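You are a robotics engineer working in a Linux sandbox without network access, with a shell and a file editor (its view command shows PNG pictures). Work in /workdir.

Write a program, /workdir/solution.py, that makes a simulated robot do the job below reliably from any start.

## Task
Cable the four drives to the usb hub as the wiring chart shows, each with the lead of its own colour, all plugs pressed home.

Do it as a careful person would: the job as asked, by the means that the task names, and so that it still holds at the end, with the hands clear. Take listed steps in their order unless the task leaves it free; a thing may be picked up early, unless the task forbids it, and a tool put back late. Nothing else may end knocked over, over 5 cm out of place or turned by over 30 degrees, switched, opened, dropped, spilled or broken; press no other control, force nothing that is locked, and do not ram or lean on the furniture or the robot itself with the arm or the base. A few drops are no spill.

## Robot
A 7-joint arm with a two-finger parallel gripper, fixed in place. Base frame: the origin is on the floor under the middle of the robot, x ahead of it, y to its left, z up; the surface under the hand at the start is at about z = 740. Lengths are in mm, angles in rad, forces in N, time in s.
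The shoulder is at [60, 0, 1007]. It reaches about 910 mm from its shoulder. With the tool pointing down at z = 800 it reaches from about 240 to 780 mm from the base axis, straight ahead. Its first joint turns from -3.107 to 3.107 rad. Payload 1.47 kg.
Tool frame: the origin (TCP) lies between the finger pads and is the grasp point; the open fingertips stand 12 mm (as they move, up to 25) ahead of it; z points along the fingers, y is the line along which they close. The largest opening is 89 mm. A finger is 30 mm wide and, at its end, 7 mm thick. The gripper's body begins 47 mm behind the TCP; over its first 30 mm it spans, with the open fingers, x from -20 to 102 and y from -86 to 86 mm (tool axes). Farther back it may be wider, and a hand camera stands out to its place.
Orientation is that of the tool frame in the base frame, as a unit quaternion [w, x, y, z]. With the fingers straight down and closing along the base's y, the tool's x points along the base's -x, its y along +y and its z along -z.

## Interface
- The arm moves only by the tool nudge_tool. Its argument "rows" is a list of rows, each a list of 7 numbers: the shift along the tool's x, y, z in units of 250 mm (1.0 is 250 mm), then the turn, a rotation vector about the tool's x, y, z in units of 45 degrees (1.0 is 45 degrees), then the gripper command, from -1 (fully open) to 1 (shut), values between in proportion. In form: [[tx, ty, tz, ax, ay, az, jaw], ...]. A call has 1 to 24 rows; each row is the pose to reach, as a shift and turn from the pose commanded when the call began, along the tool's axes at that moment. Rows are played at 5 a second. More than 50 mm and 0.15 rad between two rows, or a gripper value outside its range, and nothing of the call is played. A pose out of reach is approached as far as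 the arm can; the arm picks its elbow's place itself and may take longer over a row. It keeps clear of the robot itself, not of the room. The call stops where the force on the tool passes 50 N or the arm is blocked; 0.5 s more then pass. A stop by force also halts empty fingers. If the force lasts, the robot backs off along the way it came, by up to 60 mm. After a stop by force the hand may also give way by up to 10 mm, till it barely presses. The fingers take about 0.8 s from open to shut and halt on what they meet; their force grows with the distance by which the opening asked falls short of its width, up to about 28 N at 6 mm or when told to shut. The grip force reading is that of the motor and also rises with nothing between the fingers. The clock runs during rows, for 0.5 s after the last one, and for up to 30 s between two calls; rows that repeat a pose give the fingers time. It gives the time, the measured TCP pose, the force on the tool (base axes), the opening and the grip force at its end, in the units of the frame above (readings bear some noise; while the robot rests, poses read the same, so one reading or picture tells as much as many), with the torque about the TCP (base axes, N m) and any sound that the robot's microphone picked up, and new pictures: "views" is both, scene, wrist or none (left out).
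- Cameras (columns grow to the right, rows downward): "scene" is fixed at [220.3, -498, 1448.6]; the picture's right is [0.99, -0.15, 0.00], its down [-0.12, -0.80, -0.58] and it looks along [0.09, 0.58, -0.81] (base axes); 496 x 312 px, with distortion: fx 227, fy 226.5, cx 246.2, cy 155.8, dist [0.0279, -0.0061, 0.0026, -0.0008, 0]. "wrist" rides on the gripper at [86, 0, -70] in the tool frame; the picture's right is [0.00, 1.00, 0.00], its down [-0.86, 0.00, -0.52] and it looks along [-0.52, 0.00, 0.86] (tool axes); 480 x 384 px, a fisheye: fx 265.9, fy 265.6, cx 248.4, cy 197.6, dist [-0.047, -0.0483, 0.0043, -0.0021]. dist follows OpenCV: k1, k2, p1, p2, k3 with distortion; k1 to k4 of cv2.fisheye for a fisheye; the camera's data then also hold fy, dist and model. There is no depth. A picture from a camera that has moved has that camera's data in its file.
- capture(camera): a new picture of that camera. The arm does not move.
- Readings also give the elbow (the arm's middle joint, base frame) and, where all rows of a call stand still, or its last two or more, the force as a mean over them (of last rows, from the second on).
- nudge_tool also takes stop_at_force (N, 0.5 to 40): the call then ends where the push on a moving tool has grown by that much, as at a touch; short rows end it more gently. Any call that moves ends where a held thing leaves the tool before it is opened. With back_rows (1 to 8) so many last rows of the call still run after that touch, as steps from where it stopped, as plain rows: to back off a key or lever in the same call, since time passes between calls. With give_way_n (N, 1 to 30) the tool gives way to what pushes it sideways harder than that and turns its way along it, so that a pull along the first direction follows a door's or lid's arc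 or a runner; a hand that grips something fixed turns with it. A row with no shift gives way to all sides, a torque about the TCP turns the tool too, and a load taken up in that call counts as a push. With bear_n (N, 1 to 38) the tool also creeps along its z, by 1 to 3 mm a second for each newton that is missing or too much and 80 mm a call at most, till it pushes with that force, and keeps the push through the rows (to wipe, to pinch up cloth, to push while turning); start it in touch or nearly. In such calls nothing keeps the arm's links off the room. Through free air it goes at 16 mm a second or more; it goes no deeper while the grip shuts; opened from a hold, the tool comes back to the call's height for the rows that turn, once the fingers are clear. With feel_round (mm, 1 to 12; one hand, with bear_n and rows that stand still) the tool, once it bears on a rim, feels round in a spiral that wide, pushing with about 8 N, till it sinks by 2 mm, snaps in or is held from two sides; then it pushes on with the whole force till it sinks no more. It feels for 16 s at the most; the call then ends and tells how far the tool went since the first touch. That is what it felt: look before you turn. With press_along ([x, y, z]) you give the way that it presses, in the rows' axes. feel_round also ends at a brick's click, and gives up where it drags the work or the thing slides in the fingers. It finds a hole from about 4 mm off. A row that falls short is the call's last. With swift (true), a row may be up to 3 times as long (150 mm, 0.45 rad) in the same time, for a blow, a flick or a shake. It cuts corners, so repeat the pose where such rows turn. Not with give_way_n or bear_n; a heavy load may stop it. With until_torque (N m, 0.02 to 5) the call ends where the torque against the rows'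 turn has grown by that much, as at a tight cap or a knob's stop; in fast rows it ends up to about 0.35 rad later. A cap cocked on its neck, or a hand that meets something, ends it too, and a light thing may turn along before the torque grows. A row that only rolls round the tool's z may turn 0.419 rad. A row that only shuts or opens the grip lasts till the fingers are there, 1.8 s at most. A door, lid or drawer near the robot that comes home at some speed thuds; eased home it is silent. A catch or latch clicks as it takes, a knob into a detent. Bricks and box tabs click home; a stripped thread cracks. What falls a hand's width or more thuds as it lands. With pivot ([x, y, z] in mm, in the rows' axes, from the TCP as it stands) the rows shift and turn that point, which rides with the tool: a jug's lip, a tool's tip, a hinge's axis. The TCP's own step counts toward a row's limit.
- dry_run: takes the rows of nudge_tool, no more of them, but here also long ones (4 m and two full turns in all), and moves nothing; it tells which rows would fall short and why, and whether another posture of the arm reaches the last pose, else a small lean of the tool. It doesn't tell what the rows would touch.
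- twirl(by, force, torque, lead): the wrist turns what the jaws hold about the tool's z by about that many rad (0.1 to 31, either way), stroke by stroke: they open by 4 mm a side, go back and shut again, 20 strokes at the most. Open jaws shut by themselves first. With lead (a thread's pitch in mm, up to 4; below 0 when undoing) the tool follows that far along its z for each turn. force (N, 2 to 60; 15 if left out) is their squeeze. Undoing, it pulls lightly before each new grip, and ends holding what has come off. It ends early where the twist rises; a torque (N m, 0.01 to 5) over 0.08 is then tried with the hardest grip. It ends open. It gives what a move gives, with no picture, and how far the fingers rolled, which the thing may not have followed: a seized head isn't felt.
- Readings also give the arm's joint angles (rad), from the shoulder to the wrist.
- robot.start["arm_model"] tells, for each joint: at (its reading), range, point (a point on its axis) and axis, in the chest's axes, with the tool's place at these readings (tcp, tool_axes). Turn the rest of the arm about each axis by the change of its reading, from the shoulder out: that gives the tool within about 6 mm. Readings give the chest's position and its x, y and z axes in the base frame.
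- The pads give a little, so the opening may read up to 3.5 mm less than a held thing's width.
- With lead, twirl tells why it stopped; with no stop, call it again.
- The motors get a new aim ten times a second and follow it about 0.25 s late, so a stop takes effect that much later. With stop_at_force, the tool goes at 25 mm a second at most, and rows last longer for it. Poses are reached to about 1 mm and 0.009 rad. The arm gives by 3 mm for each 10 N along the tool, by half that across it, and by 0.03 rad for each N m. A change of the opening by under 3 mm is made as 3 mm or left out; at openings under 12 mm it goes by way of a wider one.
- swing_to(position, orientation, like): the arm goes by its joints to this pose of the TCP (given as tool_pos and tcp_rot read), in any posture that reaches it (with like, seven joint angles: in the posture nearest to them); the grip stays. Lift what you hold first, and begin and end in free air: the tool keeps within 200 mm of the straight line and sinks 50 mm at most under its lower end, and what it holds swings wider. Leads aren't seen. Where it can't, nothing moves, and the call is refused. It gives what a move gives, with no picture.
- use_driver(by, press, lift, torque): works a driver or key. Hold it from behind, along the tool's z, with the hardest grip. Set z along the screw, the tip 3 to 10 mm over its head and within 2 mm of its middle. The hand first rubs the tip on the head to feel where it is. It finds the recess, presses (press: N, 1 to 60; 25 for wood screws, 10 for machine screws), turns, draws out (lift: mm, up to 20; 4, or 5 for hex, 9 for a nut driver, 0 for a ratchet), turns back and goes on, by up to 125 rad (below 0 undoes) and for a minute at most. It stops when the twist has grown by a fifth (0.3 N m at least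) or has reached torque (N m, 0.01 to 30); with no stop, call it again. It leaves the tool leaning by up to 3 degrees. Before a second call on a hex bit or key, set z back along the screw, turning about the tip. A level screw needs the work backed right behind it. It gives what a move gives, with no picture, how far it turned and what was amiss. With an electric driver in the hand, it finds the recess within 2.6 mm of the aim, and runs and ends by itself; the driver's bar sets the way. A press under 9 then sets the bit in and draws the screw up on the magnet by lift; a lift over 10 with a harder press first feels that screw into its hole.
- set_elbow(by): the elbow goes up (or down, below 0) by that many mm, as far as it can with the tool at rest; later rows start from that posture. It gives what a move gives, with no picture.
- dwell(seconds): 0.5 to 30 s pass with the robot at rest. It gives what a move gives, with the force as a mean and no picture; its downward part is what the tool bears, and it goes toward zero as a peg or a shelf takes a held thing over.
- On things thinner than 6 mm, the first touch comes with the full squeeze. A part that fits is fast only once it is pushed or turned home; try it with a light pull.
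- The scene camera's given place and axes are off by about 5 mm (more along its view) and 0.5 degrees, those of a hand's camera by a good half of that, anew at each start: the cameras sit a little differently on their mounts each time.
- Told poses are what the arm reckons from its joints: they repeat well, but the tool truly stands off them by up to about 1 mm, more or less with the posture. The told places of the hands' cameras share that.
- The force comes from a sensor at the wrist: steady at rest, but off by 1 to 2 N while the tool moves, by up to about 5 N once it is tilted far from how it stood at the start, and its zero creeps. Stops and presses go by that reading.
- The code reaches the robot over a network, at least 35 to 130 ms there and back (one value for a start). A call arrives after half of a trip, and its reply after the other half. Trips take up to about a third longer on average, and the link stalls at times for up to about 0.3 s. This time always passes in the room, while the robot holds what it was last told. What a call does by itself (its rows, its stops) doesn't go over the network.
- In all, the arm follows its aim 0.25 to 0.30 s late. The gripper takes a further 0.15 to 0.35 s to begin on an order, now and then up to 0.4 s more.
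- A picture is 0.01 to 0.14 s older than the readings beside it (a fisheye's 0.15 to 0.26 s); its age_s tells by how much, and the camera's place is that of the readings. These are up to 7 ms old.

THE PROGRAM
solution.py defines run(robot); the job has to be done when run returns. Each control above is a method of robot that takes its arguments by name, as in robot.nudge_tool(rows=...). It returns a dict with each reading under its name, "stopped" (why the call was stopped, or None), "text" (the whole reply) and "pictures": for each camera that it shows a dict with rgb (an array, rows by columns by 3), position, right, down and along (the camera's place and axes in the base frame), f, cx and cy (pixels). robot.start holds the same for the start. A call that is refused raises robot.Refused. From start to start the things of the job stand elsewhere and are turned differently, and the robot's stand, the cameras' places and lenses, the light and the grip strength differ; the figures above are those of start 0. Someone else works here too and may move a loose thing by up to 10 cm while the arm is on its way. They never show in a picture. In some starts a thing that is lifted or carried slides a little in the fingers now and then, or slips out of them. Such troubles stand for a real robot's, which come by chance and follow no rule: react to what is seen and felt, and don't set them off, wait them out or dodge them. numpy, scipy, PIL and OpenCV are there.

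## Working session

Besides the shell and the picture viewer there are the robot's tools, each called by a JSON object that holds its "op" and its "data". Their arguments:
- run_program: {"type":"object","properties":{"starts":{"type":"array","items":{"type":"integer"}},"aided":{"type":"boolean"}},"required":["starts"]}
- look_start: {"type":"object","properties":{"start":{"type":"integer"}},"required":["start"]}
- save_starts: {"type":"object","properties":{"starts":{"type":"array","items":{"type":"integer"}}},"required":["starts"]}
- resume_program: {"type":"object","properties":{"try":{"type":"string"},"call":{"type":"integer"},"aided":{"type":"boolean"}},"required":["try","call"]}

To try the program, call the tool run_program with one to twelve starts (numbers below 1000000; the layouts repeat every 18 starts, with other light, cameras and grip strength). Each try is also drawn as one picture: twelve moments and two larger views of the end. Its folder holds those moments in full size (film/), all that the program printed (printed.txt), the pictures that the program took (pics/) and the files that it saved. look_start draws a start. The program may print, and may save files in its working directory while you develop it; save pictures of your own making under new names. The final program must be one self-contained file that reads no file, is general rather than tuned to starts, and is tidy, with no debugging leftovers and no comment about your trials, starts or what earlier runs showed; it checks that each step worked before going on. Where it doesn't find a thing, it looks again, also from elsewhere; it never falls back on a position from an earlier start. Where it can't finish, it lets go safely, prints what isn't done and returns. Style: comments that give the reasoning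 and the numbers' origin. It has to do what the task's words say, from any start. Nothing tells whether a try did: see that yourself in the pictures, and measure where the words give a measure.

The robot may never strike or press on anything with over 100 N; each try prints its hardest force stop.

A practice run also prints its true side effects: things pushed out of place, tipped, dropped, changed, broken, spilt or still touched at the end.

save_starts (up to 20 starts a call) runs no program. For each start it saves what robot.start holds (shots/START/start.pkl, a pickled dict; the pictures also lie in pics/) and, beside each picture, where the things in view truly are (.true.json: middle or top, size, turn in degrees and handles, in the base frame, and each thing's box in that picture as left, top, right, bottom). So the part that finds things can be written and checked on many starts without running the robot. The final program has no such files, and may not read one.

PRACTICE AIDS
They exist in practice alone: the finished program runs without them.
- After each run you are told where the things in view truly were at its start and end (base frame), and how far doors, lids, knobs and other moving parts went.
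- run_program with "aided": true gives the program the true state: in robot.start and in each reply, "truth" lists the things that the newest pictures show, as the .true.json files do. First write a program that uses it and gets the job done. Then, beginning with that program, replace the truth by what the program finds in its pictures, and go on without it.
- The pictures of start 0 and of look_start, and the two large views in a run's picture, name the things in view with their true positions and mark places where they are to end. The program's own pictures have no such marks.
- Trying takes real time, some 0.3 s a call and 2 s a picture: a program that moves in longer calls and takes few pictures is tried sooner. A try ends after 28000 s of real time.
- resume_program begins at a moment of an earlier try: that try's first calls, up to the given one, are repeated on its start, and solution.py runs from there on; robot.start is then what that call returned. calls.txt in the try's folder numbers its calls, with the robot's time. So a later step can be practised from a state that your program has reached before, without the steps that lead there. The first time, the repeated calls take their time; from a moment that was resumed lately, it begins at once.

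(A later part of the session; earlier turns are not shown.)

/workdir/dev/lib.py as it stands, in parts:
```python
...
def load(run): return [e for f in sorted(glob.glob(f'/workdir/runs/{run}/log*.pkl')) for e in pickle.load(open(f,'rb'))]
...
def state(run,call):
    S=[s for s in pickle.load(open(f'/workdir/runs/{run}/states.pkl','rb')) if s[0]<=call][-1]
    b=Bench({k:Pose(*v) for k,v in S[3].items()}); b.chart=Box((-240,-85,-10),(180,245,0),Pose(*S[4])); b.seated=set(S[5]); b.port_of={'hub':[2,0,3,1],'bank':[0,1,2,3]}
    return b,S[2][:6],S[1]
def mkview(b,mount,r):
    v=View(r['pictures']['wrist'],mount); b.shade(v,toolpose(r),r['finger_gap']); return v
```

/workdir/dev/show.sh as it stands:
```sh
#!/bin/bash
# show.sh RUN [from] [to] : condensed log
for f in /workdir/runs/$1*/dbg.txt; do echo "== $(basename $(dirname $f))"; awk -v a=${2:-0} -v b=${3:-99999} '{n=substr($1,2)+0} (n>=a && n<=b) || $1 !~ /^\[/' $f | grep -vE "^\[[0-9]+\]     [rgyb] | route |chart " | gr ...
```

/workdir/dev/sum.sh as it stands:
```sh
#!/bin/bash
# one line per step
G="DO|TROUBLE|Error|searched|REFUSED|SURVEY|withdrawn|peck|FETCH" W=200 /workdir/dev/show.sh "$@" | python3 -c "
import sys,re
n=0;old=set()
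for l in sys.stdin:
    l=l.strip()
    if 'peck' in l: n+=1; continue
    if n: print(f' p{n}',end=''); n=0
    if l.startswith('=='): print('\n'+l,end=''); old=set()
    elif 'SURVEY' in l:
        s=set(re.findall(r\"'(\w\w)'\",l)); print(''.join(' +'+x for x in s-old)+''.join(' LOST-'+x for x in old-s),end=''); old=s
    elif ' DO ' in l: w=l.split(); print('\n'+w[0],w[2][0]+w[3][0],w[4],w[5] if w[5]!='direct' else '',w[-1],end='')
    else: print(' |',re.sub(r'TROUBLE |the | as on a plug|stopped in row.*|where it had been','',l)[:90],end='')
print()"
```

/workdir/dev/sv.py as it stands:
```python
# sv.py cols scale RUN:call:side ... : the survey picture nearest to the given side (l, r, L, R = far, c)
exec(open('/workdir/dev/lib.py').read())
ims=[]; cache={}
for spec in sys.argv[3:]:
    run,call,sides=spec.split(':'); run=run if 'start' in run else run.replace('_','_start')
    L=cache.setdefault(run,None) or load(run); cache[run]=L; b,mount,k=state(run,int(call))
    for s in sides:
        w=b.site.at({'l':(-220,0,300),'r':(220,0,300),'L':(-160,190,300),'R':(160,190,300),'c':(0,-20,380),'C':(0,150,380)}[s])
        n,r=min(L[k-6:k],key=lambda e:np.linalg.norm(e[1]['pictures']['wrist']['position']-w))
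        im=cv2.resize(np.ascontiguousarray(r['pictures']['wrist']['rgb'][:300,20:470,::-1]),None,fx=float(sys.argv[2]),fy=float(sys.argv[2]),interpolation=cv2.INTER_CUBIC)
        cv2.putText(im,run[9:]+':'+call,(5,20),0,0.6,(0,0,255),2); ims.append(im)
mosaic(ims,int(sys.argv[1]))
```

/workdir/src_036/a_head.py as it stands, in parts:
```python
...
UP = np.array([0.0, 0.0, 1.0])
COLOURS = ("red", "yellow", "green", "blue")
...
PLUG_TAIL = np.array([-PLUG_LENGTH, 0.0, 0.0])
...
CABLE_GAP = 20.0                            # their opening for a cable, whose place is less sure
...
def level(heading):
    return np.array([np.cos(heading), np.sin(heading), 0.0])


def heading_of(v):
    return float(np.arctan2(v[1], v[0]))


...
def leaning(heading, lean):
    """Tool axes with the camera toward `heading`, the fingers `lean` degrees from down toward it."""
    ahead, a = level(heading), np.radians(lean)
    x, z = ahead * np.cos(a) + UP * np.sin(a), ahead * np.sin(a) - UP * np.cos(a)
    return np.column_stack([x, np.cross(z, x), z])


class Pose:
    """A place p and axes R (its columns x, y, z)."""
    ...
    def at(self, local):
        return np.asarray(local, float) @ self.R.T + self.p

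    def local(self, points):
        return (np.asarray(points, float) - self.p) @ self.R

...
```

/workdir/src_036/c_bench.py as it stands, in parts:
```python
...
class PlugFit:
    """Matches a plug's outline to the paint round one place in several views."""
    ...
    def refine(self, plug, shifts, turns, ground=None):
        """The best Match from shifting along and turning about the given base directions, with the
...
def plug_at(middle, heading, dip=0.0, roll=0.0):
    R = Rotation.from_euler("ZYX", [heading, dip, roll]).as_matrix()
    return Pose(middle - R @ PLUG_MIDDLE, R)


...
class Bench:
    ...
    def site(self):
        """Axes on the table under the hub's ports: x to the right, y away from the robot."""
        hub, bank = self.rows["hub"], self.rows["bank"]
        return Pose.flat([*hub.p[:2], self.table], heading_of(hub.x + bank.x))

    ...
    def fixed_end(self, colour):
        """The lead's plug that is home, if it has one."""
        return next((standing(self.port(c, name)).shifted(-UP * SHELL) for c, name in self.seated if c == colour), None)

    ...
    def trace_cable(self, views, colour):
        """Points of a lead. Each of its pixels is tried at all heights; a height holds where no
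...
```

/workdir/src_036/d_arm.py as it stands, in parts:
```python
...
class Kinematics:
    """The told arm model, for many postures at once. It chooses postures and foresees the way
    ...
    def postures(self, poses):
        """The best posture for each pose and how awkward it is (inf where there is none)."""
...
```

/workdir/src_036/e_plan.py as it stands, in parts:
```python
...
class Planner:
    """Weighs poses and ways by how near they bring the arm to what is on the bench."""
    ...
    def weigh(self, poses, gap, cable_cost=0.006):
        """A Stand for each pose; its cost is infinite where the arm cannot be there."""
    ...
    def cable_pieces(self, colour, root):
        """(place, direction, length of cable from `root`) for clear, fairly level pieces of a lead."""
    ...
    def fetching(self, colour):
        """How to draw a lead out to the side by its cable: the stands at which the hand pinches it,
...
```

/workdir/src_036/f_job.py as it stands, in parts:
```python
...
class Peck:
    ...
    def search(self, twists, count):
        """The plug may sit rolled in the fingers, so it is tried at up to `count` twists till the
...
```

```bash
cd /workdir && cat src/d_arm.py
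```

```text
# ---------------------------------------------------------------- the arm

class Stand:
    """A pose of the hand, with the arm's posture for it, how risky it is and how far from any cable."""

    def __init__(self, pose, posture, cost=0.0, clearance=np.inf):
        self.pose, self.posture, self.cost, self.clearance = pose, posture, cost, clearance


class Kinematics:
    """The told arm model, for many postures at once. It chooses postures and foresees the way
    between them; the robot's own, finer model then meets the poses."""

    def __init__(self, start):
        model = start["arm_model"]
        chest = Pose(start["chest position"], np.transpose(start["chest axes"]))
        self.rest, self.range = np.array(model["at"]), np.array(model["range"])
        self.points, self.axes = chest.at(model["point"]), unit(model["axis"]) @ chest.R.T
        self.tool = chest @ Pose(model["tcp"], np.transpose(model["tool_axes"]))
        self.shoulder = self.points[0]
        self.crosses = [np.cross(np.eye(3), axis) for axis in self.axes]

    def forward(self, q):
        """TCP, tool axes, joint points and joint axes for each row of joint angles."""
        R, shift = np.tile(np.eye(3), (len(q), 1, 1)), np.zeros((len(q), 3))
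        points, axes = [], []
        for point, axis, cross, angle in zip(self.points, self.axes, self.crosses, (q - self.rest).T):
            points.append(R @ point + shift)
            axes.append(R @ axis)
            angle = angle[:, None, None]
            R = R @ (np.eye(3) + np.sin(angle) * cross + (1 - np.cos(angle)) * (cross @ cross))
            shift = points[-1] - R @ point
        return R @ self.tool.p + shift, R @ self.tool.R, np.stack(points, 1), np.stack(axes, 1)

    def solve(self, p, R, q, rounds=45):
        """Damped least squares from q. The spare joint keeps the elbow up, the wrist unflipped
        and all joints off their ends. Gives the postures and whether each is good."""
        q = np.array(q, float)
        for i in range(rounds):
            now_p, now_R, points, axes = self.forward(q)
            error = np.hstack([(p - now_p) / 300, Rotation.from_matrix(R @ now_R.transpose(0, 2, 1)).as_rotvec()])
            Jt = np.concatenate([np.cross(axes, now_p[:, None] - points) / 300, axes], axis=2)
            J = Jt.transpose(0, 2, 1)
            wish = 0.8 * (np.clip(q, self.range[:, 0] + 0.45, self.range[:, 1] - 0.45) - q)
            wish = (wish - q * [0, 0, 0.12, 0, 0.08, 0, 0]) * (i < rounds - 8)
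            rest = error[..., None] - J @ wish[..., None]
            step = wish + (Jt @ np.linalg.solve(J @ Jt + 2e-3 * np.eye(6), rest))[..., 0]
            q += step * np.minimum(1, 0.35 / (np.abs(step).max(axis=1, keepdims=True) + 1e-9))
        inside = ((q > self.range[:, 0] + 0.15) & (q < self.range[:, 1] - 0.15)).all(axis=1)
        # The elbow must be neither stretched nor folded up.
        return q, inside & (np.linalg.norm(error, axis=1) < 0.005) & (q[:, 3] > 0.75) & (q[:, 3] < 2.95)

    def postures(self, poses):
        """The best posture for each pose and how awkward it is (inf where there is none)."""
        p, R = np.array([pose.p for pose in poses]), np.array([pose.R for pose in poses])
        bearing = np.arctan2(*(p - self.shoulder).T[1::-1])
        roll = wrap(bearing - np.arctan2(R[:, 0, 1], -R[:, 1, 1]))
        seeds = np.tile([0, 0.1, 0, 2.0, 0, 0.9, 0], (len(p), 1))
        seeds[:, 0], seeds[:, 6] = bearing, roll
        # With the camera toward the robot the last joint is near one end or the other: try both.
        twice = np.flatnonzero(np.abs(roll) > 2.4)
        other = seeds[twice]
        other[:, 6] -= 2 * np.pi * np.sign(other[:, 6])
        which = np.r_[np.arange(len(p)), twice]
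        q, good = self.solve(p[which], R[which], np.vstack([seeds, other]))
        tight = np.abs(np.clip(q, self.range[:, 0] + 0.45, self.range[:, 1] - 0.45) - q).sum(axis=1)
        elbow = np.abs(np.clip(q[:, 3], 1.2, 2.5) - q[:, 3])
        backward = np.maximum(-0.5 - q[:, 1], 0)    # the robot shuns an elbow far behind the shoulder
        cost = np.where(good, 0.5 * q[:, 2] ** 2 + 0.3 * q[:, 4] ** 2 + 4 * tight + 3 * elbow + 4 * backward, np.inf)
        for k, i in enumerate(twice, len(p)):
            if cost[k] < cost[i]:
                q[i], cost[i] = q[k], cost[k]
        return q[:len(p)], cost[:len(p)]

    def stations(self, start, end, stride, depth=3):
        """Stands after `start` up to `end`, so close together that going by the joints keeps the TCP
        within 12 mm of the straight line, and that no joint turns by more than `stride` at a time."""
        between, middle = (start.posture + end.posture)[None] / 2, (start.pose.p + end.pose.p) / 2
        p, R, _, _ = self.forward(between)
        if depth == 0 or np.linalg.norm((p[0] - middle) * [1, 1, 1.5]) < 12 and np.abs(end.posture - start.posture).max() < stride:
            return [end]
        q, good = self.solve(middle[None], R, between, rounds=8)
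        if not good[0]:
            return [end]
        halt = Stand(Pose(middle, R[0]), q[0])
        return self.stations(start, halt, stride, depth - 1) + self.stations(halt, end, stride, depth - 1)


class Arm:
    """The robot's controls in base-frame terms, with its newest readings. Rows count from the
    pose last commanded, `aim`, which under load lies well beyond the measured `pose`."""

    def __init__(self, robot):
        self.robot = robot
        self.jaw = -1.0
        self.snapped = False                        # a plug was heard to snap in
        self.pops = 0                               # so many were heard to come out
        self.tugged = False                         # the hand may have drawn plugs up in their ports
        self.idle = collections.deque(maxlen=30)    # see tare
        self.zero = np.zeros((4, 3))
        self._read(robot.start, None)

    def _read(self, reply, aim):
        w, *xyz = reply["tcp_rot"]
        self.pose = Pose(reply["tool_pos"], Rotation.from_quat([*xyz, w]).as_matrix())
        self.joints = np.array(reply["joint angles"])
        self.sensed = np.array(reply["force"])
        fell_short = aim is None or np.linalg.norm(aim.p - self.pose.p) > 5 + 3 * GIVE * self.pull
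        if aim and fell_short and not reply["stopped"]: DBG('  SHORT', aim.p - self.pose.p, self.force, reply["text"][:200].replace("\n", " "))
        self.aim = self.pose if fell_short or reply["stopped"] else aim
        self.gap = reply["finger_gap"]
        heard = str(reply.get("heard"))
        self.snapped |= "snap" in heard or "click" in heard
        self.pops += heard.count("pop")
        self.tugged |= "pop" in heard or self.force[2] < -LEAST_HOLD
        return reply["stopped"]

    @property
    def force(self):
        return self.sensed - np.r_[self.pose.z, 1] @ self.zero

    @property
    def pull(self):
        return float(np.linalg.norm(self.force))

    def tare(self):
        """Note that nothing touches the hand. The force sensor's zero creeps, and it changes with the
        way the tool points, so it is fitted to the latest such readings (damped, while these are few)."""
        self.idle.append(np.r_[self.pose.z, 1, self.sensed])
        ways, sensed = np.hsplit(np.array(self.idle), [4])
        self.zero = np.linalg.solve(ways.T @ ways + 0.03 * np.eye(4), ways.T @ sensed)

    def _call(self, control, aim, **arguments):
        try:
            return self._read(control(**arguments), aim)
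        except self.robot.Refused as refusal:
            raise Trouble(f"the robot refused a move: {refusal}") from None

    def follow(self, poses, **options):
        """One row for each pose; gives why the call was stopped, or None."""
        steps = [self.aim.inverse() @ pose for pose in poses]
        rows = [np.r_[step.p / 250, Rotation.from_matrix(step.R).as_rotvec() / (np.pi / 4), self.jaw].tolist()
                for step in steps]
        return self._call(self.robot.nudge_tool, poses[-1], rows=rows, **options)

    def move(self, goal, step=20.0, **options):
        """A straight move in rows of `step` mm."""
        shift, twist = goal.p - self.aim.p, Rotation.from_matrix(goal.R @ self.aim.R.T).as_rotvec()
        count = int(np.clip(np.ceil(max(np.linalg.norm(shift) / step, np.linalg.norm(twist) / 0.11)), 1, 24))
        return self.follow([Pose(self.aim.p + share * shift, turn(share * twist) @ self.aim.R)
                            for share in np.arange(1, count + 1) / count], **options)

    def shift(self, by, step=20.0, **options):
        return self.move(self.aim.shifted(by), step, **options)

    def reach(self, goal):
        """A short move, with a correction where the joints' friction leaves the tool off the goal."""
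        self.move(goal, step=8)
        for _ in range(2):
            if np.linalg.norm(self.pose.p - goal.p) > 0.5:
                self.shift(0.5 * (goal.p - self.pose.p))

    def touch(self, by, step=1.2):
        """Creep till something is felt; gives whether it was."""
        return bool(self.shift(by, step, stop_at_force=2))

    def push(self, force, free, line):
        """Push down in steps, up to `force` over the reading `free`, till a snap is heard. The arm
        gives sideways too, which would tilt the plug, so each step steers the tool back under the
        point `line`. Across the fingers the plug cannot tilt: that way the port may guide it. Gives
        whether the push stayed straight: a plug that buckles thrusts sideways, pries the fingers
        open, or lets them sink farther under that point than a port is deep."""
        gap = self.gap
        for _ in range(14):
            load = self.force - free
            missing = force - load[2]
            if np.hypot(*load[:2]) > 4 + 0.2 * load[2] or abs(self.gap - gap) > 0.8 or (line - self.pose.p)[2] > MOST_SINK:
                return False
            if self.snapped or missing < 1.5:
                return True
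            steering = 0.6 * (line - self.pose.p) + 0.2 * (load @ self.pose.y) * self.pose.y
            if self.shift([*np.clip(steering[:2], -1, 1), -min(4, GIVE * missing)], step=1.5):
                return False
        return True

    def ease(self):
        """Stop pushing."""
        self.move(self.pose, step=8)

    def swing_to(self, stand):
        """Go to a stand by the joints, or by rows where the robot finds no such way."""
        x, y, z, w = Rotation.from_matrix(stand.pose.R).as_quat().tolist()
        try:
            return self._call(self.robot.swing_to, stand.pose, position=stand.pose.p.tolist(), orientation=[w, x, y, z],
                              like=stand.posture.tolist())
        except Trouble:
            return self.move(stand.pose)

    def creep_to(self, stand, most_pull):
        """Go to a stand by feel. Rows let the elbow wander, so it is then brought back to the planned posture."""
        for _ in range(6):                          # near full stretch a row may fall short, which ends the call
            stopped = self.move(stand.pose, stop_at_force=max(most_pull - self.pull, 3))
            passed = stopped and "force" in stopped and self.pull < 2       # a brief tug, or the sensor's own error
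            if not passed and (stopped or np.linalg.norm(self.pose.p - stand.pose.p) < 10):
                break
        if not stopped and np.abs(self.joints - stand.posture)[:3].max() > 0.35:
            DBG('  elbow', self.joints, stand.posture)
            return self.swing_to(stand)
        return stopped

    def grip(self, gap):
        self.jaw = float(np.clip(1 - 2 * gap / FULL_GAP, -1, 1))
        return self.follow([self.aim] * 2)
```

```bash
cd /workdir && export OMP_NUM_THREADS=1 && python3 dev/sv.py 3 1.3 036_212:1650:lLc 036_212:2513:lcr; cat dev/lib.py | head -80; cat dev/t34.py
```

```text
import glob,pickle,time,sys
for f in sorted(glob.glob('/workdir/src/*.py')): exec(compile(open(f).read(),f,'exec'))
np.set_printoptions(precision=1,suppress=True,linewidth=200,legacy='1.25')
def load(run): return [e for f in sorted(glob.glob(f'/workdir/runs/{run}/log*.pkl')) for e in pickle.load(open(f,'rb'))]
def draw_box(im,v,b,col,sc=1):
    c=b.corners()
    for i in range(8):
        for k in (1,2,4):
            if not i&k:
                p=v.project(np.linspace(c[i],c[i|k],12)); p=p[p[:,0]>-500]
                if len(p)>1: cv2.polylines(im,[(((p+.5)*sc-.5)*16).astype(np.int32)],False,col,1,cv2.LINE_AA,4)
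def big(v,sc): return cv2.resize(np.ascontiguousarray(v.rgb[:,:,::-1]),None,fx=sc,fy=sc,interpolation=cv2.INTER_CUBIC)
def mosaic(ims,cols):
    h=max(i.shape[0] for i in ims); w=max(i.shape[1] for i in ims)
    out=np.zeros((h*((len(ims)+cols-1)//cols),w*cols,3),np.uint8)
    for k,i in enumerate(ims): out[k//cols*h:k//cols*h+i.shape[0],k%cols*w:k%cols*w+i.shape[1]]=i
    cv2.imwrite('/workdir/v/m.png',out)
def things(L):
    T={}
    for n,r in L:
        for t in r.get('truth',[]): T[t['name']]=t
    return T
def tpose(t): return Pose.flat([*t['centre'][:2],740],np.radians(t['yaw']))
VERB=False
def DBG(*a):
    if VERB: print(*a)
def toolpose(r): w,*xyz=r['tcp_rot']; return Pose(r['tool_pos'],Rotation.from_quat([*xyz,w]).as_matrix())
def perr(plug,truth,c):
    T=[t for t in truth if t['name']==COLOURS[c]+' usb plug']; m=plug.at([-22,0,0])
    t=min(T,key=lambda t:np.linalg.norm(t['centre']-m))
    return f"{COLOURS[c][0]} d{m-t['centre']} yaw{(np.degrees(heading_of(plug.y))-t['yaw']+90)%180-90:.0f} dip{np.degrees(np.arcsin(-plug.x[2])):.0f}/{90-t['tilt']} roll{np.degrees(np.arcsin(plug.y[2])):.0f}"
def DBG2(*a): DBG(*a)
def state(run,call):
    S=[s for s in pickle.load(open(f'/workdir/runs/{run}/states.pkl','rb')) if s[0]<=call][-1]
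    b=Bench({k:Pose(*v) for k,v in S[3].items()}); b.chart=Box((-240,-85,-10),(180,245,0),Pose(*S[4])); b.seated=set(S[5]); b.port_of={'hub':[2,0,3,1],'bank':[0,1,2,3]}
    return b,S[2][:6],S[1]
def mkview(b,mount,r):
    v=View(r['pictures']['wrist'],mount); b.shade(v,toolpose(r),r['finger_gap']); return v
exec(open('/workdir/dev/lib.py').read())
import re
E=[]
def DBG2(*a):
    if a[0]=='    ends': E.append(a[1:])
for run_ in sys.argv[1:]:
    L=load(run_); S=pickle.load(open(f'/workdir/runs/{run_}/states.pkl','rb')); txt=open(f'/workdir/runs/{run_}/dbg.txt').read(); t=time.time(); n=0
    for s in S:
        b,mount,k=state(run_,s[0]); b.port_of=s[6]
        V=[mkview(b,mount,r) for _,r in L[k-6:k]]
        for c in range(4):
            E.clear(); P=b.find_plugs(V,c); m=re.search(rf'\[{s[0]}\]     {COLOURS[c][0]} (.*)',txt)
            old=[[float(x) for x in re.findall(r'-?\d+',e)] for e in m[1].split('|')] if m else []
            new=[[*b.site.local(p.at(PLUG_MIDDLE)),np.degrees(heading_of(p.x@b.site.R)),np.degrees(np.arcsin(-p.x[2]))] for p in P]; n+=len(new)
            same=len(old)==len(new) and all(any(np.linalg.norm(np.array(o[:3])-q[:3])<6 and abs((o[3]-q[3]+180)%360-180)<25 for o in old) for q in new)
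            if not same: print(run_,s[0],COLOURS[c],'old',old,'new',np.round(new).tolist(),E,flush=True)
    print(run_,n,round((time.time()-t)/len(S),1),flush=True)
```

View /workdir/v/m.png

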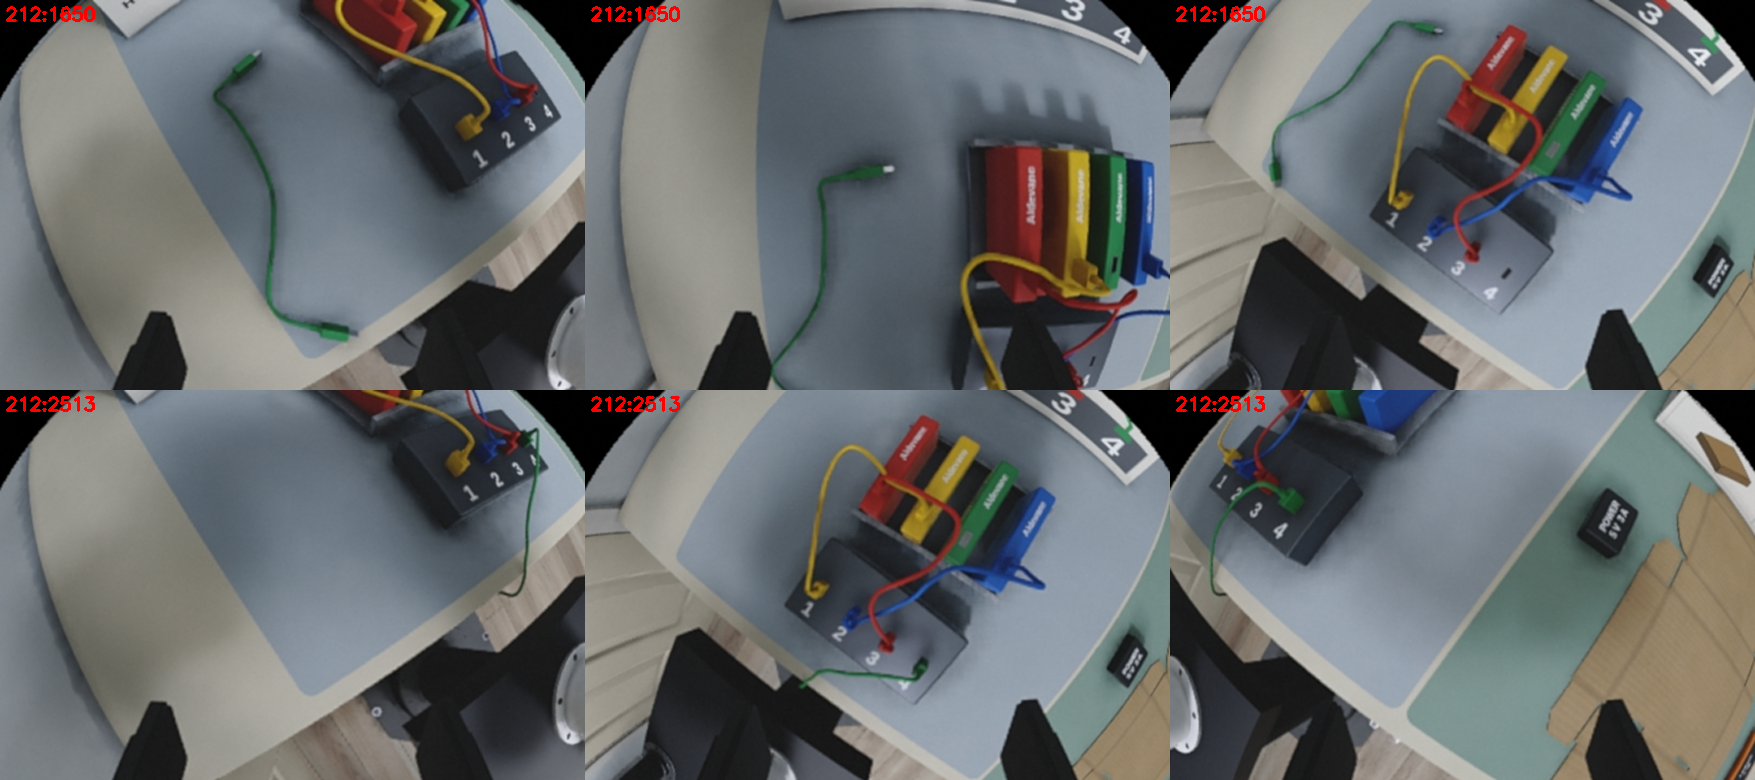

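```bash
cd /workdir && export OMP_NUM_THREADS=1 && cat > dev/t40.py <<'E'
exec(open('/workdir/dev/lib.py').read())
run_='036_start212'
L=load(run_); S=pickle.load(open(f'/workdir/runs/{run_}/states.pkl','rb'))
start=pickle.load(open(f'/workdir/runs/{run_}/start.pkl','rb'))
K=Kinematics(start)
for call in (2513,2532,2580):
    s=[s for s in S if s[0]<=call][-1]
    b,mount,k=state(run_,s[0]); b.port_of=s[6]
    V=[mkview(b,mount,r) for _,r in L[k-6:k]]
    b.cables=[b.trace_cable(V,c) for c in range(4)]
    P=Planner(K,b)
    fixed=b.fixed_end(2); root=fixed.at(PLUG_TAIL)
    print(call,[len(c) for c in b.cables], b.site.local(root))
    for place,t,l in P.cable_pieces(2,root):
        R = leaning(heading_of(t), 0); R2=leaning(heading_of(-t),0)
        print(b.site.local(place), t@b.site.R, round(l), [round(s.cost,1) for s in P.weigh([Pose(place+UP*15,R),Pose(place+UP*15,R2)],CABLE_GAP)])
    try: print(P.fetching(2))
    except Trouble as e: print(e)
E
python3 dev/t40.py
```

```text
2513 [358, 388, 158, 336] [62.9 -3.2 82. ]
[ 26.  -28.   89.4] [-0.7 -0.6 -0.4] 58 [inf, inf]
[ 15.4 -37.3  82.3] [-0.6 -0.6 -0.5] 74 [2.4, 2.4]
[  7.6 -45.7  74.9] [-0.6 -0.6 -0.5] 88 [inf, inf]
[-16.4 -70.4  49.3] [-0.4 -0.7 -0.5] 131 [inf, inf]
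[-20.3 -78.7  41.8] [-0.2 -0.7 -0.7] 142 [inf, inf]
[ 52.2  -8.6 101.5] [-0.9 -0.4  0.2] 23 [1.3, 1.3]
[ 39.7 -16.4  98.9] [-0.7 -0.6 -0.4] 38 [1.6, 1.6]
the green lead cannot be taken
2532 [321, 428, 94, 516] [62.9 -3.5 82. ]
[ 46.1 -11.  102.1] [-0.9 -0.5 -0.1] 30 [1.4, 1.4]
[ 36.5 -17.1  98.8] [-0.7 -0.5 -0.4] 42 [1.6, 1.6]
[ 28.7 -23.2  93.6] [-0.7 -0.6 -0.5] 53 [2.4, 2.4]
[ 20.6 -30.7  88.1] [-0.6 -0.6 -0.5] 65 [3.2, 3.2]
the green lead cannot be taken
2580 [362, 480, 175, 347] [62.9 -3.4 82. ]
[55.6 -6.8 99.3] [-0.8 -0.4  0.4] 19 [1.3, 1.3]
[ 46.1 -12.4 100. ] [-0.8 -0.5 -0.1] 30 [1.5, 1.4]
[ 36.3 -19.2  95.8] [-0.7 -0.5 -0.5] 43 [1.7, 1.7]
[ 27.6 -26.5  89.7] [-0.7 -0.6 -0.5] 56 [inf, inf]
[62.3 -1.2 65.6] [ 0.3 -0.9 -0.2] 17 [2.1, 2.2]
[ 20.2 -32.8  85.2] [-0.6 -0.6 -0.5] 66 [2.6, 2.6]
[ 10.6 -42.7  76.2] [-0.6 -0.6 -0.6] 83 [inf, inf]
[  3.  -50.2  68.6] [-0.6 -0.6 -0.6] 96 [inf, inf]
[ -3.9 -56.7  61.6] [-0.6 -0.5 -0.6] 108 [inf, inf]
[-11.1 -64.   54.9] [-0.5 -0.6 -0.5] 120 [inf, inf]
[-17.1 -72.   48. ] [-0.4 -0.7 -0.6] 132 [inf, inf]
the green lead cannot be taken
```

```bash
cd /workdir && for r in runs/02[6-9]* runs/03[0-6]*; do [ -f $r/dbg.txt ] || continue; a=$(grep -cE "fingers are (9|10) mm" $r/dbg.txt); b=$(grep -cE "DO .* Stage .*[ab][13] " $r/dbg.txt); c=$(grep -cE "did not go in|tipped over" $r/dbg.txt); d=$(grep -c "left the tool" $r/dbg.txt); n=$(grep " DO " $r/dbg.txt | grep -vc Press); f=$(grep -c "DO .*Fetch" $r/dbg.txt); [ $((a+b+c+f)) -gt 0 ] && echo "$(basename $r) nine=$a edge_stage=$b fail_ins=$c slip=$d fetch=$f steps=$n"; done; echo; cat runs/03[0-6]*/dbg.txt | grep TROUBLE | sed -E 's/^\[[0-9]+\] //; s/(red|green|blue|yellow)/C/; s/row [0-9]+/row N/' | cut -c1-90 | sort | uniq -c | sort -rn | head -30; for r in runs/03[0-6]*; do [ -f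 $r/dbg.txt ] && grep " DO " $r/dbg.txt | grep -vc Press; done | sort -n | uniq -c
```

```text
026_start5 nine=0 edge_stage=3 fail_ins=0 slip=0 fetch=2 steps=17
027_start1 nine=0 edge_stage=1 fail_ins=0 slip=4 fetch=1 steps=22
027_start11 nine=0 edge_stage=1 fail_ins=0 slip=0 fetch=0 steps=10
027_start14 nine=0 edge_stage=1 fail_ins=0 slip=2 fetch=6 steps=22
027_start6 nine=0 edge_stage=1 fail_ins=0 slip=0 fetch=0 steps=16
029_start1 nine=0 edge_stage=0 fail_ins=0 slip=2 fetch=1 steps=14
029_start10 nine=0 edge_stage=1 fail_ins=0 slip=0 fetch=11 steps=40
029_start14 nine=0 edge_stage=1 fail_ins=0 slip=4 fetch=0 steps=17
030_start22 nine=0 edge_stage=9 fail_ins=0 slip=3 fetch=13 steps=40
030_start25 nine=0 edge_stage=1 fail_ins=0 slip=6 fetch=1 steps=15
031_start29 nine=0 edge_stage=0 fail_ins=0 slip=2 fetch=1 steps=11
031_start30 nine=0 edge_stage=1 fail_ins=0 slip=0 fetch=2 steps=16
031_start34 nine=0 edge_stage=0 fail_ins=0 slip=0 fetch=1 steps=10
031_start43 nine=0 edge_stage=2 fail_ins=0 slip=0 fetch=1 steps=14
032_start112 nine=0 edge_stage=0 fail_ins=0 slip=0 fetch=21 steps=38
032_start121 nine=1 edge_stage=3 fail_ins=0 slip=2 fetch=2 steps=20
032_start125 nine=0 edge_stage=0 fail_ins=0 slip=2 fetch=2 steps=19
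035_start202 nine=0 edge_stage=2 fail_ins=0 slip=0 fetch=1 steps=14
036_start199 nine=0 edge_stage=0 fail_ins=0 slip=3 fetch=1 steps=14
036_start210 nine=0 edge_stage=1 fail_ins=1 slip=2 fetch=1 steps=14
036_start212 nine=8 edge_stage=9 fail_ins=1 slip=3 fetch=11 steps=42
036_start213 nine=0 edge_stage=0 fail_ins=1 slip=0 fetch=0 steps=10

     43 TROUBLE inspect a pose is out of reach
     20 TROUBLE the C lead cannot be taken 
     18 TROUBLE a move ended early (stopped in row N: the held thing left the tool; the commanded 
     15 TROUBLE the C lead was not lifted (stopped in row N: the held thing left the tool; the com
     13 TROUBLE the fingers are 3 mm apart, not 6 mm as on a plug 
     13 TROUBLE the C plug was not felt to be home 
     11 TROUBLE the C plug was not where it had been seen 
     11 TROUBLE the C plug did not go home 
     10 TROUBLE the C cable was missed 
      8 TROUBLE the fingers are 4 mm apart, not 6 mm as on a plug 
      7 TROUBLE the fingers are 9 mm apart, not 6 mm as on a plug 
      6 TROUBLE the hand met something 
      6 TROUBLE a move ended early (stopped in row N: the force on the tool changed by as much as 
      5 TROUBLE the C plug slipped: the fingers are 4 mm apart 
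      4 TROUBLE the fingers are 0 mm apart, not 6 mm as on a plug 
      4 TROUBLE the C plug slipped: the fingers are 3 mm apart 
      2 TROUBLE the plug has tipped over in the fingers 
      2 TROUBLE the fingers are 28 mm apart, not 6 mm as on a plug 
      2 TROUBLE the fingers are 2 mm apart, not 6 mm as on a plug 
      2 TROUBLE the C lead was not lifted (stopped in row N: the force on the tool changed by as m
      2 TROUBLE put back the C lead was not lifted (stopped in row N: the force on the tool change
      2 TROUBLE put back a move ended early (stopped in row N: the force on the tool changed by as
      1 TROUBLE the fingers are 9 mm apart, not 16 mm as on a plug 
      1 TROUBLE the fingers are 5 mm apart, not 6 mm as on a plug 
      1 TROUBLE the fingers are 3 mm apart, not 16 mm as on a plug 
      1 TROUBLE the fingers are 15 mm apart, not 6 mm as on a plug 
      1 TROUBLE the fingers are 10 mm apart, not 6 mm as on a plug 
      1 TROUBLE the C plug did not go in 
      1 TROUBLE put back the C plug slipped: the fingers are 2 mm apart
      1 TROUBLE look (array([-220.,    0.,  300.]), 90, 30) a pose was not reached
      2 0
      1 8
      5 9
     14 10
      6 11
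     10 12
      3 13
      5 14
      2 15
      1 16
      1 19
      1 20
      1 38
      1 40
      1 42
```

```bash
cd /workdir && dev/sum.sh 032_start112 | cut -c1-150; dev/sum.sh 030_start22 | cut -c1-130
```

```text
== 032_start112
[72] bh N58/4a0  -1 p1 +bh
[147] bb N45/4a0  1 p1 +bb
[203] yb N45/4a0  1 p1 +yb
[286] yh N30/18a0  -1 p1 +yh
[346] rS B0/4a0  0
[390] rh N58/4a0  -1 p1 +rh
[480] rb N0/4a0  -1 p5 | [597] put back a move ended early ( | [598] red plug did not go home
[628] rF - fetch 0 | [628] FETCH red 7.8 [-92.4 104.1 120.8] [-132.4 -1.1 102. ] | [664] inspect a pose is out of reach
[664] rb N22/15a0  -1 | [670] red plug was not  seen | [697] inspect a pose is out of reach
[697] rF - fetch 0 | [697] FETCH red 5.1 [-138.5 -15.3 27.3] [-194. -1.1 102. ]
[738] rF - fetch 0 | [738] FETCH red 5.2 [-38.7 141.7 115.5] [192.9 98.2 102. ] | [746] red cable was missed
[777] gS B-20/4b0  0
[840] gh N45/4a0  1 p1 +gh
[932] gb N38/20a0  -1 p1 +gb | [989] inspect a pose is out of reach
[989] rF - fetch 0 | [989] FETCH red 6.0 [-38.7 141.2 115.5] [202.4 -1.1 102. ] | [996] red cable was missed | [1029] inspect a pose is out of reach
[1029] rF - fetch 0 | [1029] FETCH red 7.1 [-80.7 -29.8 80.5] [-119.4 -1. 102. ]
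[1074] rb B15/4a0  -1 | [1085] hand met something | [1118] inspect a pose is out of reach
[1118] rF - fetch 0 | [1118] FETCH red 6.1 [-51.7 30.9 73.5] [-194. -1.1 102. ] | [1123] hand met something
[1161] rb B30/4a0  -1 | [1173] hand met something
[1205] rF - fetch 0 | [1205] FETCH red 8.7 [-94.1 6.7 76.4] [-132.9 -1.1 102. ]
[1250] rb N38/20a3  1 | [1277] fingers are 3 mm apart, not 6 mm | [1308] inspect a pose is out of reach
[1308] rF - fetch 0 | [1308] FETCH red 6.1 [-84.4 -20.3 73.5] [-172.7 -1.1 102. ] | [1350] inspect a pose is out of reach
[1350] rF - fetch 0 | [1350] FETCH red 7.0 [-38.8 138.3 115.5] [176.2 88.5 102. ] | [1359] red cable was missed | [1394] inspect a pose is out of reac
[1394] rF - fetch 0 | [1394] FETCH red 10.3 [-38.9 42.9 111.5] [102.3 -1.1 102. ] | [1412] a move ended early (
[1441] rF - fetch 0 | [1441] FETCH red 8.8 [55.6 -42. 75.5] [166.7 -1.1 102. ]
[1501] rF - fetch 0 | [1501] red lead cannot be taken
[1531] rF - fetch 0 | [1531] FETCH red 6.9 [113.1 32.1 88.4] [102.1 45.7 102. ] | [1540] red cable was missed
[1573] rF - fetch 0 | [1573] FETCH red 7.3 [111. 20.1 94.7] [109.7 -1.1 102. ]
[1617] rb N45/21a3  1 | [1626] hand met something
[1650] rF - fetch 0 | [1650] FETCH red 7.4 [-40.3 181.2 115.5] [154.2 75.9 102. ] | [1662] red cable was missed | [1701] inspect a pose is out of reac
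[1701] rF - fetch 0 | [1701] FETCH red 9.3 [79. -41.9 73.5] [152.8 -1.1 102. ]
[1751] rF - fetch 0 | [1751] FETCH red 6.0 [123.1 -17.5 36.1] [200.3 -1.1 102. ] | [1756] red cable was missed
[1788] rF - fetch 0 | [1788] FETCH red 5.8 [121.4 -18.4 32.4] [187.4 -1.1 102. ] | [1796] red cable was missed
[1831] rF - fetch 0 | [1831] FETCH red 6.8 [120.3 -21.1 34.4] [196.2 -1.1 102. ] | [1836] red cable was missed | [1860] inspect a pose is out of reach
[1863] rF - fetch 0 | [1863] FETCH red 6.9 [119.4 -23.4 31.9] [194.2 -1.1 102. ] | [1868] red cable was missed
[1903] rF - fetch 0 | [1903] FETCH red 5.4 [116.2 -22.5 37.4] [197.5 -1.1 102. ] | [1911] a move ended early (
[1944] rb N30/18a3  1 | [1963] fingers are 0 mm apart, not 6 mm | [1986] inspect a pose is out of reach
[1989] rb B15/4a0  -1 p1 +rb

== 030_start22
[72] bh N58/4a0  -1 p1 +bh
[171] bb N0/4a0  1 p1 +bb
[223] yb N45/4a0  1 | [265] yellow plug slipped: fingers are 4 mm apart
[293] yb N48/8a0  1 | [310] fingers are 15 mm apart, not 6 mm
[330] yb N45/21a0  1 p1 +yb
[412] yh N60/24a0  1 p1 | [481] withdrawn: held down [0.4 0.3 0.6] [-57.7 5.6 157.4] +yh
[503] rS B0/4a0  0
[548] rh N58/4a0  -1 p1 +rh
[628] rb N0/4a0  -1 p1 +rb
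[713] gS B30/4b0  0
[757] gh N58/4a0  -1 | [776] green lead was not lifted (
[802] gh N52/4a0  1 p1 +gh
[880] gb N30/18a0  1 p5 | [1054] green plug did not go home
[1085] gb N22/15a0  1 p5 | [1277] green plug did not go home | [1306] inspect a pose is out of reach
[1306] gF - fetch 0 | [1306] FETCH green 7.7 [-124.2 -64.5 25.5] [273.6 -3.1 102. ]
[1346] gS B0/4a0  0 | [1366] a move ended early ( | [1390] searched hub [0.1 0.3 0. ] 11
[1399] gS B15/4a0  0
[1453] gS B0/4a0  0
[1502] gS B-20/4a0  0 | [1535] a move ended early ( | [1560] searched hub [-36.7 -23.5 0. ] 14 | [1560] inspect a pose is out of r
[1564] gF - fetch 0 | [1564] FETCH green 6.8 [199.5 22.3 25.5] [267.3 -16.5 102. ] | [1600] searched hub [0.2 0.2 0. ] 11 | [1600]
[1603] gF - fetch 0 | [1603] green lead cannot be taken
[1627] gF - fetch 0 | [1627] green lead cannot be taken | [1647] inspect a pose is out of reach
[1650] gS B-20/7a3  0 | [1659] green plug was not  seen | [1684] inspect a pose is out of reach
[1687] gF - fetch 0 | [1687] green lead cannot be taken | [1708] inspect a pose is out of reach
[1711] gS B-20/7a3  0 | [1718] green plug was not  seen | [1741] inspect a pose is out of reach
[1744] gF - fetch 0 | [1744] green lead cannot be taken | [1765] searched hub [-0.2 0.2 0. ] 11 | [1765] inspect a pose is out of 
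[1768] gS B-20/7a3  0 | [1775] green plug was not  seen | [1797] searched hub [0. -0.1 0. ] 7 | [1797] inspect a pose is out of re
[1800] gF - fetch 0 | [1800] green lead cannot be taken | [1819] searched hub [0.3 0.1 0. ] 11 | [1819] inspect a pose is out of r
[1822] gS B-20/7a3  0 | [1829] green plug was not  seen | [1851] searched hub [-0.5 0.3 0. ] 11 | [1851] inspect a pose is out of 
[1854] gF - fetch 0 | [1854] green lead cannot be taken | [1873] searched hub [0.1 -0.6 0. ] 11 | [1873] inspect a pose is out of 
[1876] gS B-20/7a3  0 | [1883] green plug was not  seen | [1905] inspect a pose is out of reach
[1908] gF - fetch 0 | [1908] green lead cannot be taken | [1930] inspect a pose is out of reach
[1933] gS B-20/7a3  0 | [1940] green plug was not  seen | [1964] inspect a pose is out of reach
[1967] gF - fetch 0 | [1967] green lead cannot be taken | [1988] searched hub [-0.3 -0.4 0. ] 10
[1988] gF - fetch 0 | [1988] green lead cannot be taken | [2007] inspect a pose is out of reach
[2010] gS B-20/7a3  0 | [2017] green plug was not  seen | [2039] inspect a pose is out of reach
[2042] gF - fetch 0 | [2042] green lead cannot be taken | [2064] inspect a pose is out of reach
[2067] gS B-20/7a3  0 | [2074] green plug was not  seen | [2095] inspect a pose is out of reach
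[2098] gF - fetch 0 | [2098] green lead cannot be taken | [2120] inspect a pose is out of reach
[2123] gS B-20/7a3  0 | [2130] green plug was not  seen | [2151] inspect a pose is out of reach
```

```bash
cd /workdir && export OMP_NUM_THREADS=1 && cat > dev/t40.py <<'E'
exec(open('/workdir/dev/lib.py').read())
run_='036_start212'
L=load(run_); S=pickle.load(open(f'/workdir/runs/{run_}/states.pkl','rb'))
start=pickle.load(open(f'/workdir/runs/{run_}/start.pkl','rb'))
K=Kinematics(start); print(K.range, K.shoulder)
for call in (2580,):
    s=[s for s in S if s[0]<=call][-1]
    b,mount,k=state(run_,s[0]); b.port_of=s[6]
    V=[mkview(b,mount,r) for _,r in L[k-6:k]]
    b.cables=[b.trace_cable(V,c) for c in range(4)]
    P=Planner(K,b)
    fixed=b.fixed_end(2); root=fixed.at(PLUG_TAIL)
    for place,t,l in P.cable_pieces(2,root):
        if l<90: continue
        print(b.site.local(place), t@b.site.R, round(l))
        for ahead in (1,-1):
          for lean in (0,25,-25,45,-45):
            R = leaning(heading_of(ahead*t), lean); pose=Pose(place-15*R[:,2],R)
            q,c=K.postures([pose]); st,=P.weigh([pose],CABLE_GAP)
            print('   ',ahead,lean,q[0],c,round(st.cost,1))
E
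python3 dev/t40.py | head -60
```

```text
[[-3.1  3.1]
 [-2.   2.1]
 [-3.1  3.1]
 [-0.1  3.2]
 [-3.1  3.1]
 [-1.7  3.1]
 [-3.1  3.1]] [  59.9   -0.  1007. ]
[  3.  -50.2  68.6] [-0.6 -0.6 -0.6] 96
    1 0 [-0.  -0.6  0.   3.   0.   0.7 -2.4] [inf] inf
    1 25 [-0.1 -0.2 -0.2  2.7  0.2  1.  -2.7] [1.1] 1.4
    1 -25 [ 0.1 -0.8  0.2  3.2 -0.5  0.5 -1.7] [inf] inf
    1 45 [-0.5  0.1  0.2  2.4  0.3  1.3 -2.9] [1.1] inf
    1 -45 [ 0.3 -0.7  0.3  3.3 -1.   0.7 -1. ] [inf] inf
    -1 0 [-0.  -0.6  0.   3.   0.   0.7  0.7] [inf] inf
    -1 25 [ 0.1 -0.8  0.2  3.2 -0.5  0.5  1.4] [inf] inf
    -1 -25 [-0.2 -0.2 -0.   2.7  0.3  1.   0.4] [0.6] 0.9
    -1 45 [ 0.3 -0.7  0.3  3.3 -1.   0.7  2.2] [inf] inf
    -1 -45 [-0.4  0.1  0.   2.4  0.3  1.3  0.2] [0.] inf
[ -3.9 -56.7  61.6] [-0.6 -0.5 -0.6] 108
    1 0 [-0.  -0.6  0.   3.   0.   0.7 -2.4] [inf] inf
    1 25 [-0.1 -0.2 -0.2  2.7  0.2  1.  -2.7] [1.3] 2.6
    1 -25 [ 0.1 -0.8  0.2  3.2 -0.5  0.5 -1.7] [inf] inf
    1 45 [-0.5  0.1  0.2  2.5  0.3  1.3 -2.9] [1.1] 3.1
    1 -45 [ 0.4 -0.7  0.3  3.2 -1.1  0.7 -0.9] [inf] inf
    -1 0 [-0.  -0.6  0.   3.   0.   0.7  0.8] [inf] inf
    -1 25 [ 0.1 -0.8  0.2  3.2 -0.5  0.5  1.5] [inf] inf
    -1 -25 [-0.2 -0.2 -0.   2.7  0.3  1.   0.4] [0.7] 2.5
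    -1 45 [ 0.4 -0.7  0.3  3.2 -1.1  0.7  2.3] [inf] inf
    -1 -45 [-0.4  0.1  0.   2.5  0.3  1.3  0.2] [0.] inf
[-11.1 -64.   54.9] [-0.5 -0.6 -0.5] 120
    1 0 [ 0.  -0.6  0.   3.1  0.   0.7 -2.5] [inf] inf
    1 25 [ 0.  -0.2 -0.2  2.7  0.2  1.  -2.8] [1.6] 2.0
    1 -25 [ 0.2 -0.9  0.1  3.3 -0.5  0.5 -1.8] [inf] inf
    1 45 [-0.5  0.2  0.2  2.5  0.3  1.3 -2.9] [inf] inf
    1 -45 [ 0.4 -0.8  0.3  3.3 -1.   0.6 -1. ] [inf] inf
    -1 0 [ 0.  -0.6  0.   3.1  0.   0.7  0.7] [inf] inf
    -1 25 [ 0.2 -0.9  0.1  3.3 -0.5  0.5  1.3] [inf] inf
    -1 -25 [-0.1 -0.2 -0.   2.7  0.2  1.   0.3] [0.8] inf
    -1 45 [ 0.4 -0.8  0.3  3.3 -1.   0.6  2.2] [inf] inf
    -1 -45 [-0.3  0.2  0.   2.5  0.3  1.3  0.2] [0.] inf
[-17.1 -72.   48. ] [-0.4 -0.7 -0.6] 132
    1 0 [ 0.  -0.6  0.   3.1  0.   0.6 -2.6] [inf] inf
    1 25 [ 0.1 -0.2 -0.3  2.7  0.2  1.  -2.8] [1.9] 2.0
    1 -25 [ 0.2 -1.1  0.1  3.4 -0.4  0.5 -2. ] [inf] inf
    1 45 [-0.5  0.2  0.3  2.5  0.2  1.3 -2.9] [inf] inf
    1 -45 [ 0.7 -1.2  0.1  3.5 -0.9  0.8 -1.2] [inf] inf
    -1 0 [ 0.  -0.6  0.   3.1  0.   0.6  0.6] [inf] inf
    -1 25 [ 0.2 -1.1  0.1  3.4 -0.4  0.5  1.1] [inf] inf
    -1 -25 [-0.1 -0.2 -0.   2.7  0.2  1.   0.3] [0.9] inf
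    -1 45 [ 0.7 -1.2  0.1  3.5 -0.9  0.8  1.9] [inf] inf
    -1 -45 [-0.2  0.2  0.   2.5  0.2  1.3  0.2] [0.] inf
```

```bash
cd /workdir && export OMP_NUM_THREADS=1 && cat > dev/t41.py <<'E'
exec(open('/workdir/dev/lib.py').read())
import re
for run_ in sys.argv[1:]:
    L=load(run_); S=pickle.load(open(f'/workdir/runs/{run_}/states.pkl','rb')); txt=open(f'/workdir/runs/{run_}/dbg.txt').read()
    seen=set(); out={True:[],False:[]}
    for s in S:
        b,mount,k=state(run_,s[0]); b.port_of=s[6]; V=None
        for c in range(4):
            m=re.search(rf'\[{s[0]}\]     {COLOURS[c][0]} (.*)',txt)
            for e in (m[1].split('|') if m else []):
                n=[float(x) for x in re.findall(r'-?\d+\.?\d*',e)]
                if len(n)<10 or abs(n[7])>6: continue
                z=n[2]-n[6]
                if z>10: continue
                key=(c,round(n[0]/15),round(n[1]/15))
                if z<6 and key in seen: continue
                seen.add(key)
                V=V or [mkview(b,mount,r) for _,r in L[k-6:k]]
                mid=b.site.at(n[:3]); h=heading_of(b.site.x)+np.radians(n[3]); fit=PlugFit(V,c,mid)
                r0,r9=[fit.refine(plug_at(mid,h,0,roll),np.eye(3),[UP,level(h+np.pi/2)],b.table) for roll in (0,np.pi/2)]
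                fl=fit.refine(plug_at([*mid[:2],b.table+4.5],h),np.eye(3)[:2],UP)
                ed=fit.refine(plug_at([*mid[:2],b.table+8],h,0,np.pi/2),np.eye(3)[:2],UP)
                out[z>6].append((round(r9.overlap-fl.overlap,2),round(r9.overlap-r0.overlap,2),fl.views))
    print(run_,'EDGE',sorted(out[True])); print(run_,'FLAT',sorted(out[False])[-5:],flush=True)
E
(python3 dev/t41.py 036_start212 036_start199 > /tmp/a.txt &  python3 dev/t41.py 035_start202 036_start210 036_start213 036_start214 > /tmp/b.txt; wait); cat /tmp/a.txt /tmp/b.txt
```

```text
036_start212 EDGE [(-0.0, -0.02, 4), (0.01, -0.01, 5), (0.01, 0.01, 4), (0.01, 0.01, 4), (0.03, 0.02, 4), (0.03, 0.03, 5), (0.04, 0.02, 4), (0.04, 0.02, 4), (0.04, 0.04, 5), (0.04, 0.05, 4), (0.04, 0.05, 4), (0.04, 0.05, 4), (0.05, 0.05, 3), (0.06, 0.06, 5), (0.07, 0.06, 3), (0.07, 0.07, 5), (0.08, 0.04, 5), (0.09, 0.04, 4), (0.1, 0.07, 5), (0.13, 0.09, 4), (0.13, 0.11, 4), (0.13, 0.11, 4), (0.13, 0.12, 4), (0.13, 0.12, 4), (0.14, 0.12, 4), (0.14, 0.14, 4), (0.15, 0.12, 4), (0.15, 0.12, 5), (0.15, 0.13, 4), (0.15, 0.14, 3), (0.15, 0.14, 4), (0.15, 0.15, 4), (0.15, 0.15, 4), (0.16, 0.15, 4), (0.17, 0.15, 4), (0.17, 0.17, 6), (0.18, 0.14, 4), (0.18, 0.17, 4), (0.19, 0.16, 4), (0.21, 0.18, 4), (0.22, 0.17, 4)]
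036_start212 FLAT [(-0.05, -0.05, 4), (-0.03, -0.06, 4), (-0.03, -0.05, 5), (-0.01, -0.03, 4), (-0.01, -0.02, 5)]
036_start199 EDGE []
036_start199 FLAT [(-0.1, -0.12, 5), (-0.1, -0.11, 3), (-0.1, -0.1, 4), (-0.1, -0.1, 5), (-0.09, -0.1, 5)]
035_start202 EDGE []
035_start202 FLAT [(-0.1, -0.1, 5), (-0.1, -0.1, 5), (-0.1, -0.1, 5), (-0.07, -0.08, 5), (-0.06, -0.06, 5)]
036_start210 EDGE []
036_start210 FLAT [(-0.1, -0.1, 5), (-0.1, -0.1, 5), (-0.1, -0.09, 5), (-0.09, -0.09, 5), (-0.05, -0.05, 5)]
036_start213 EDGE [(-0.01, -0.1, 5)]
036_start213 FLAT [(-0.08, -0.08, 5), (-0.08, -0.08, 5), (-0.08, -0.08, 5), (-0.07, -0.08, 5), (-0.04, -0.07, 5)]
036_start214 EDGE []
036_start214 FLAT [(-0.09, -0.09, 5), (-0.08, -0.09, 5), (-0.06, -0.07, 5), (-0.04, -0.06, 5), (-0.03, -0.03, 3)]
```

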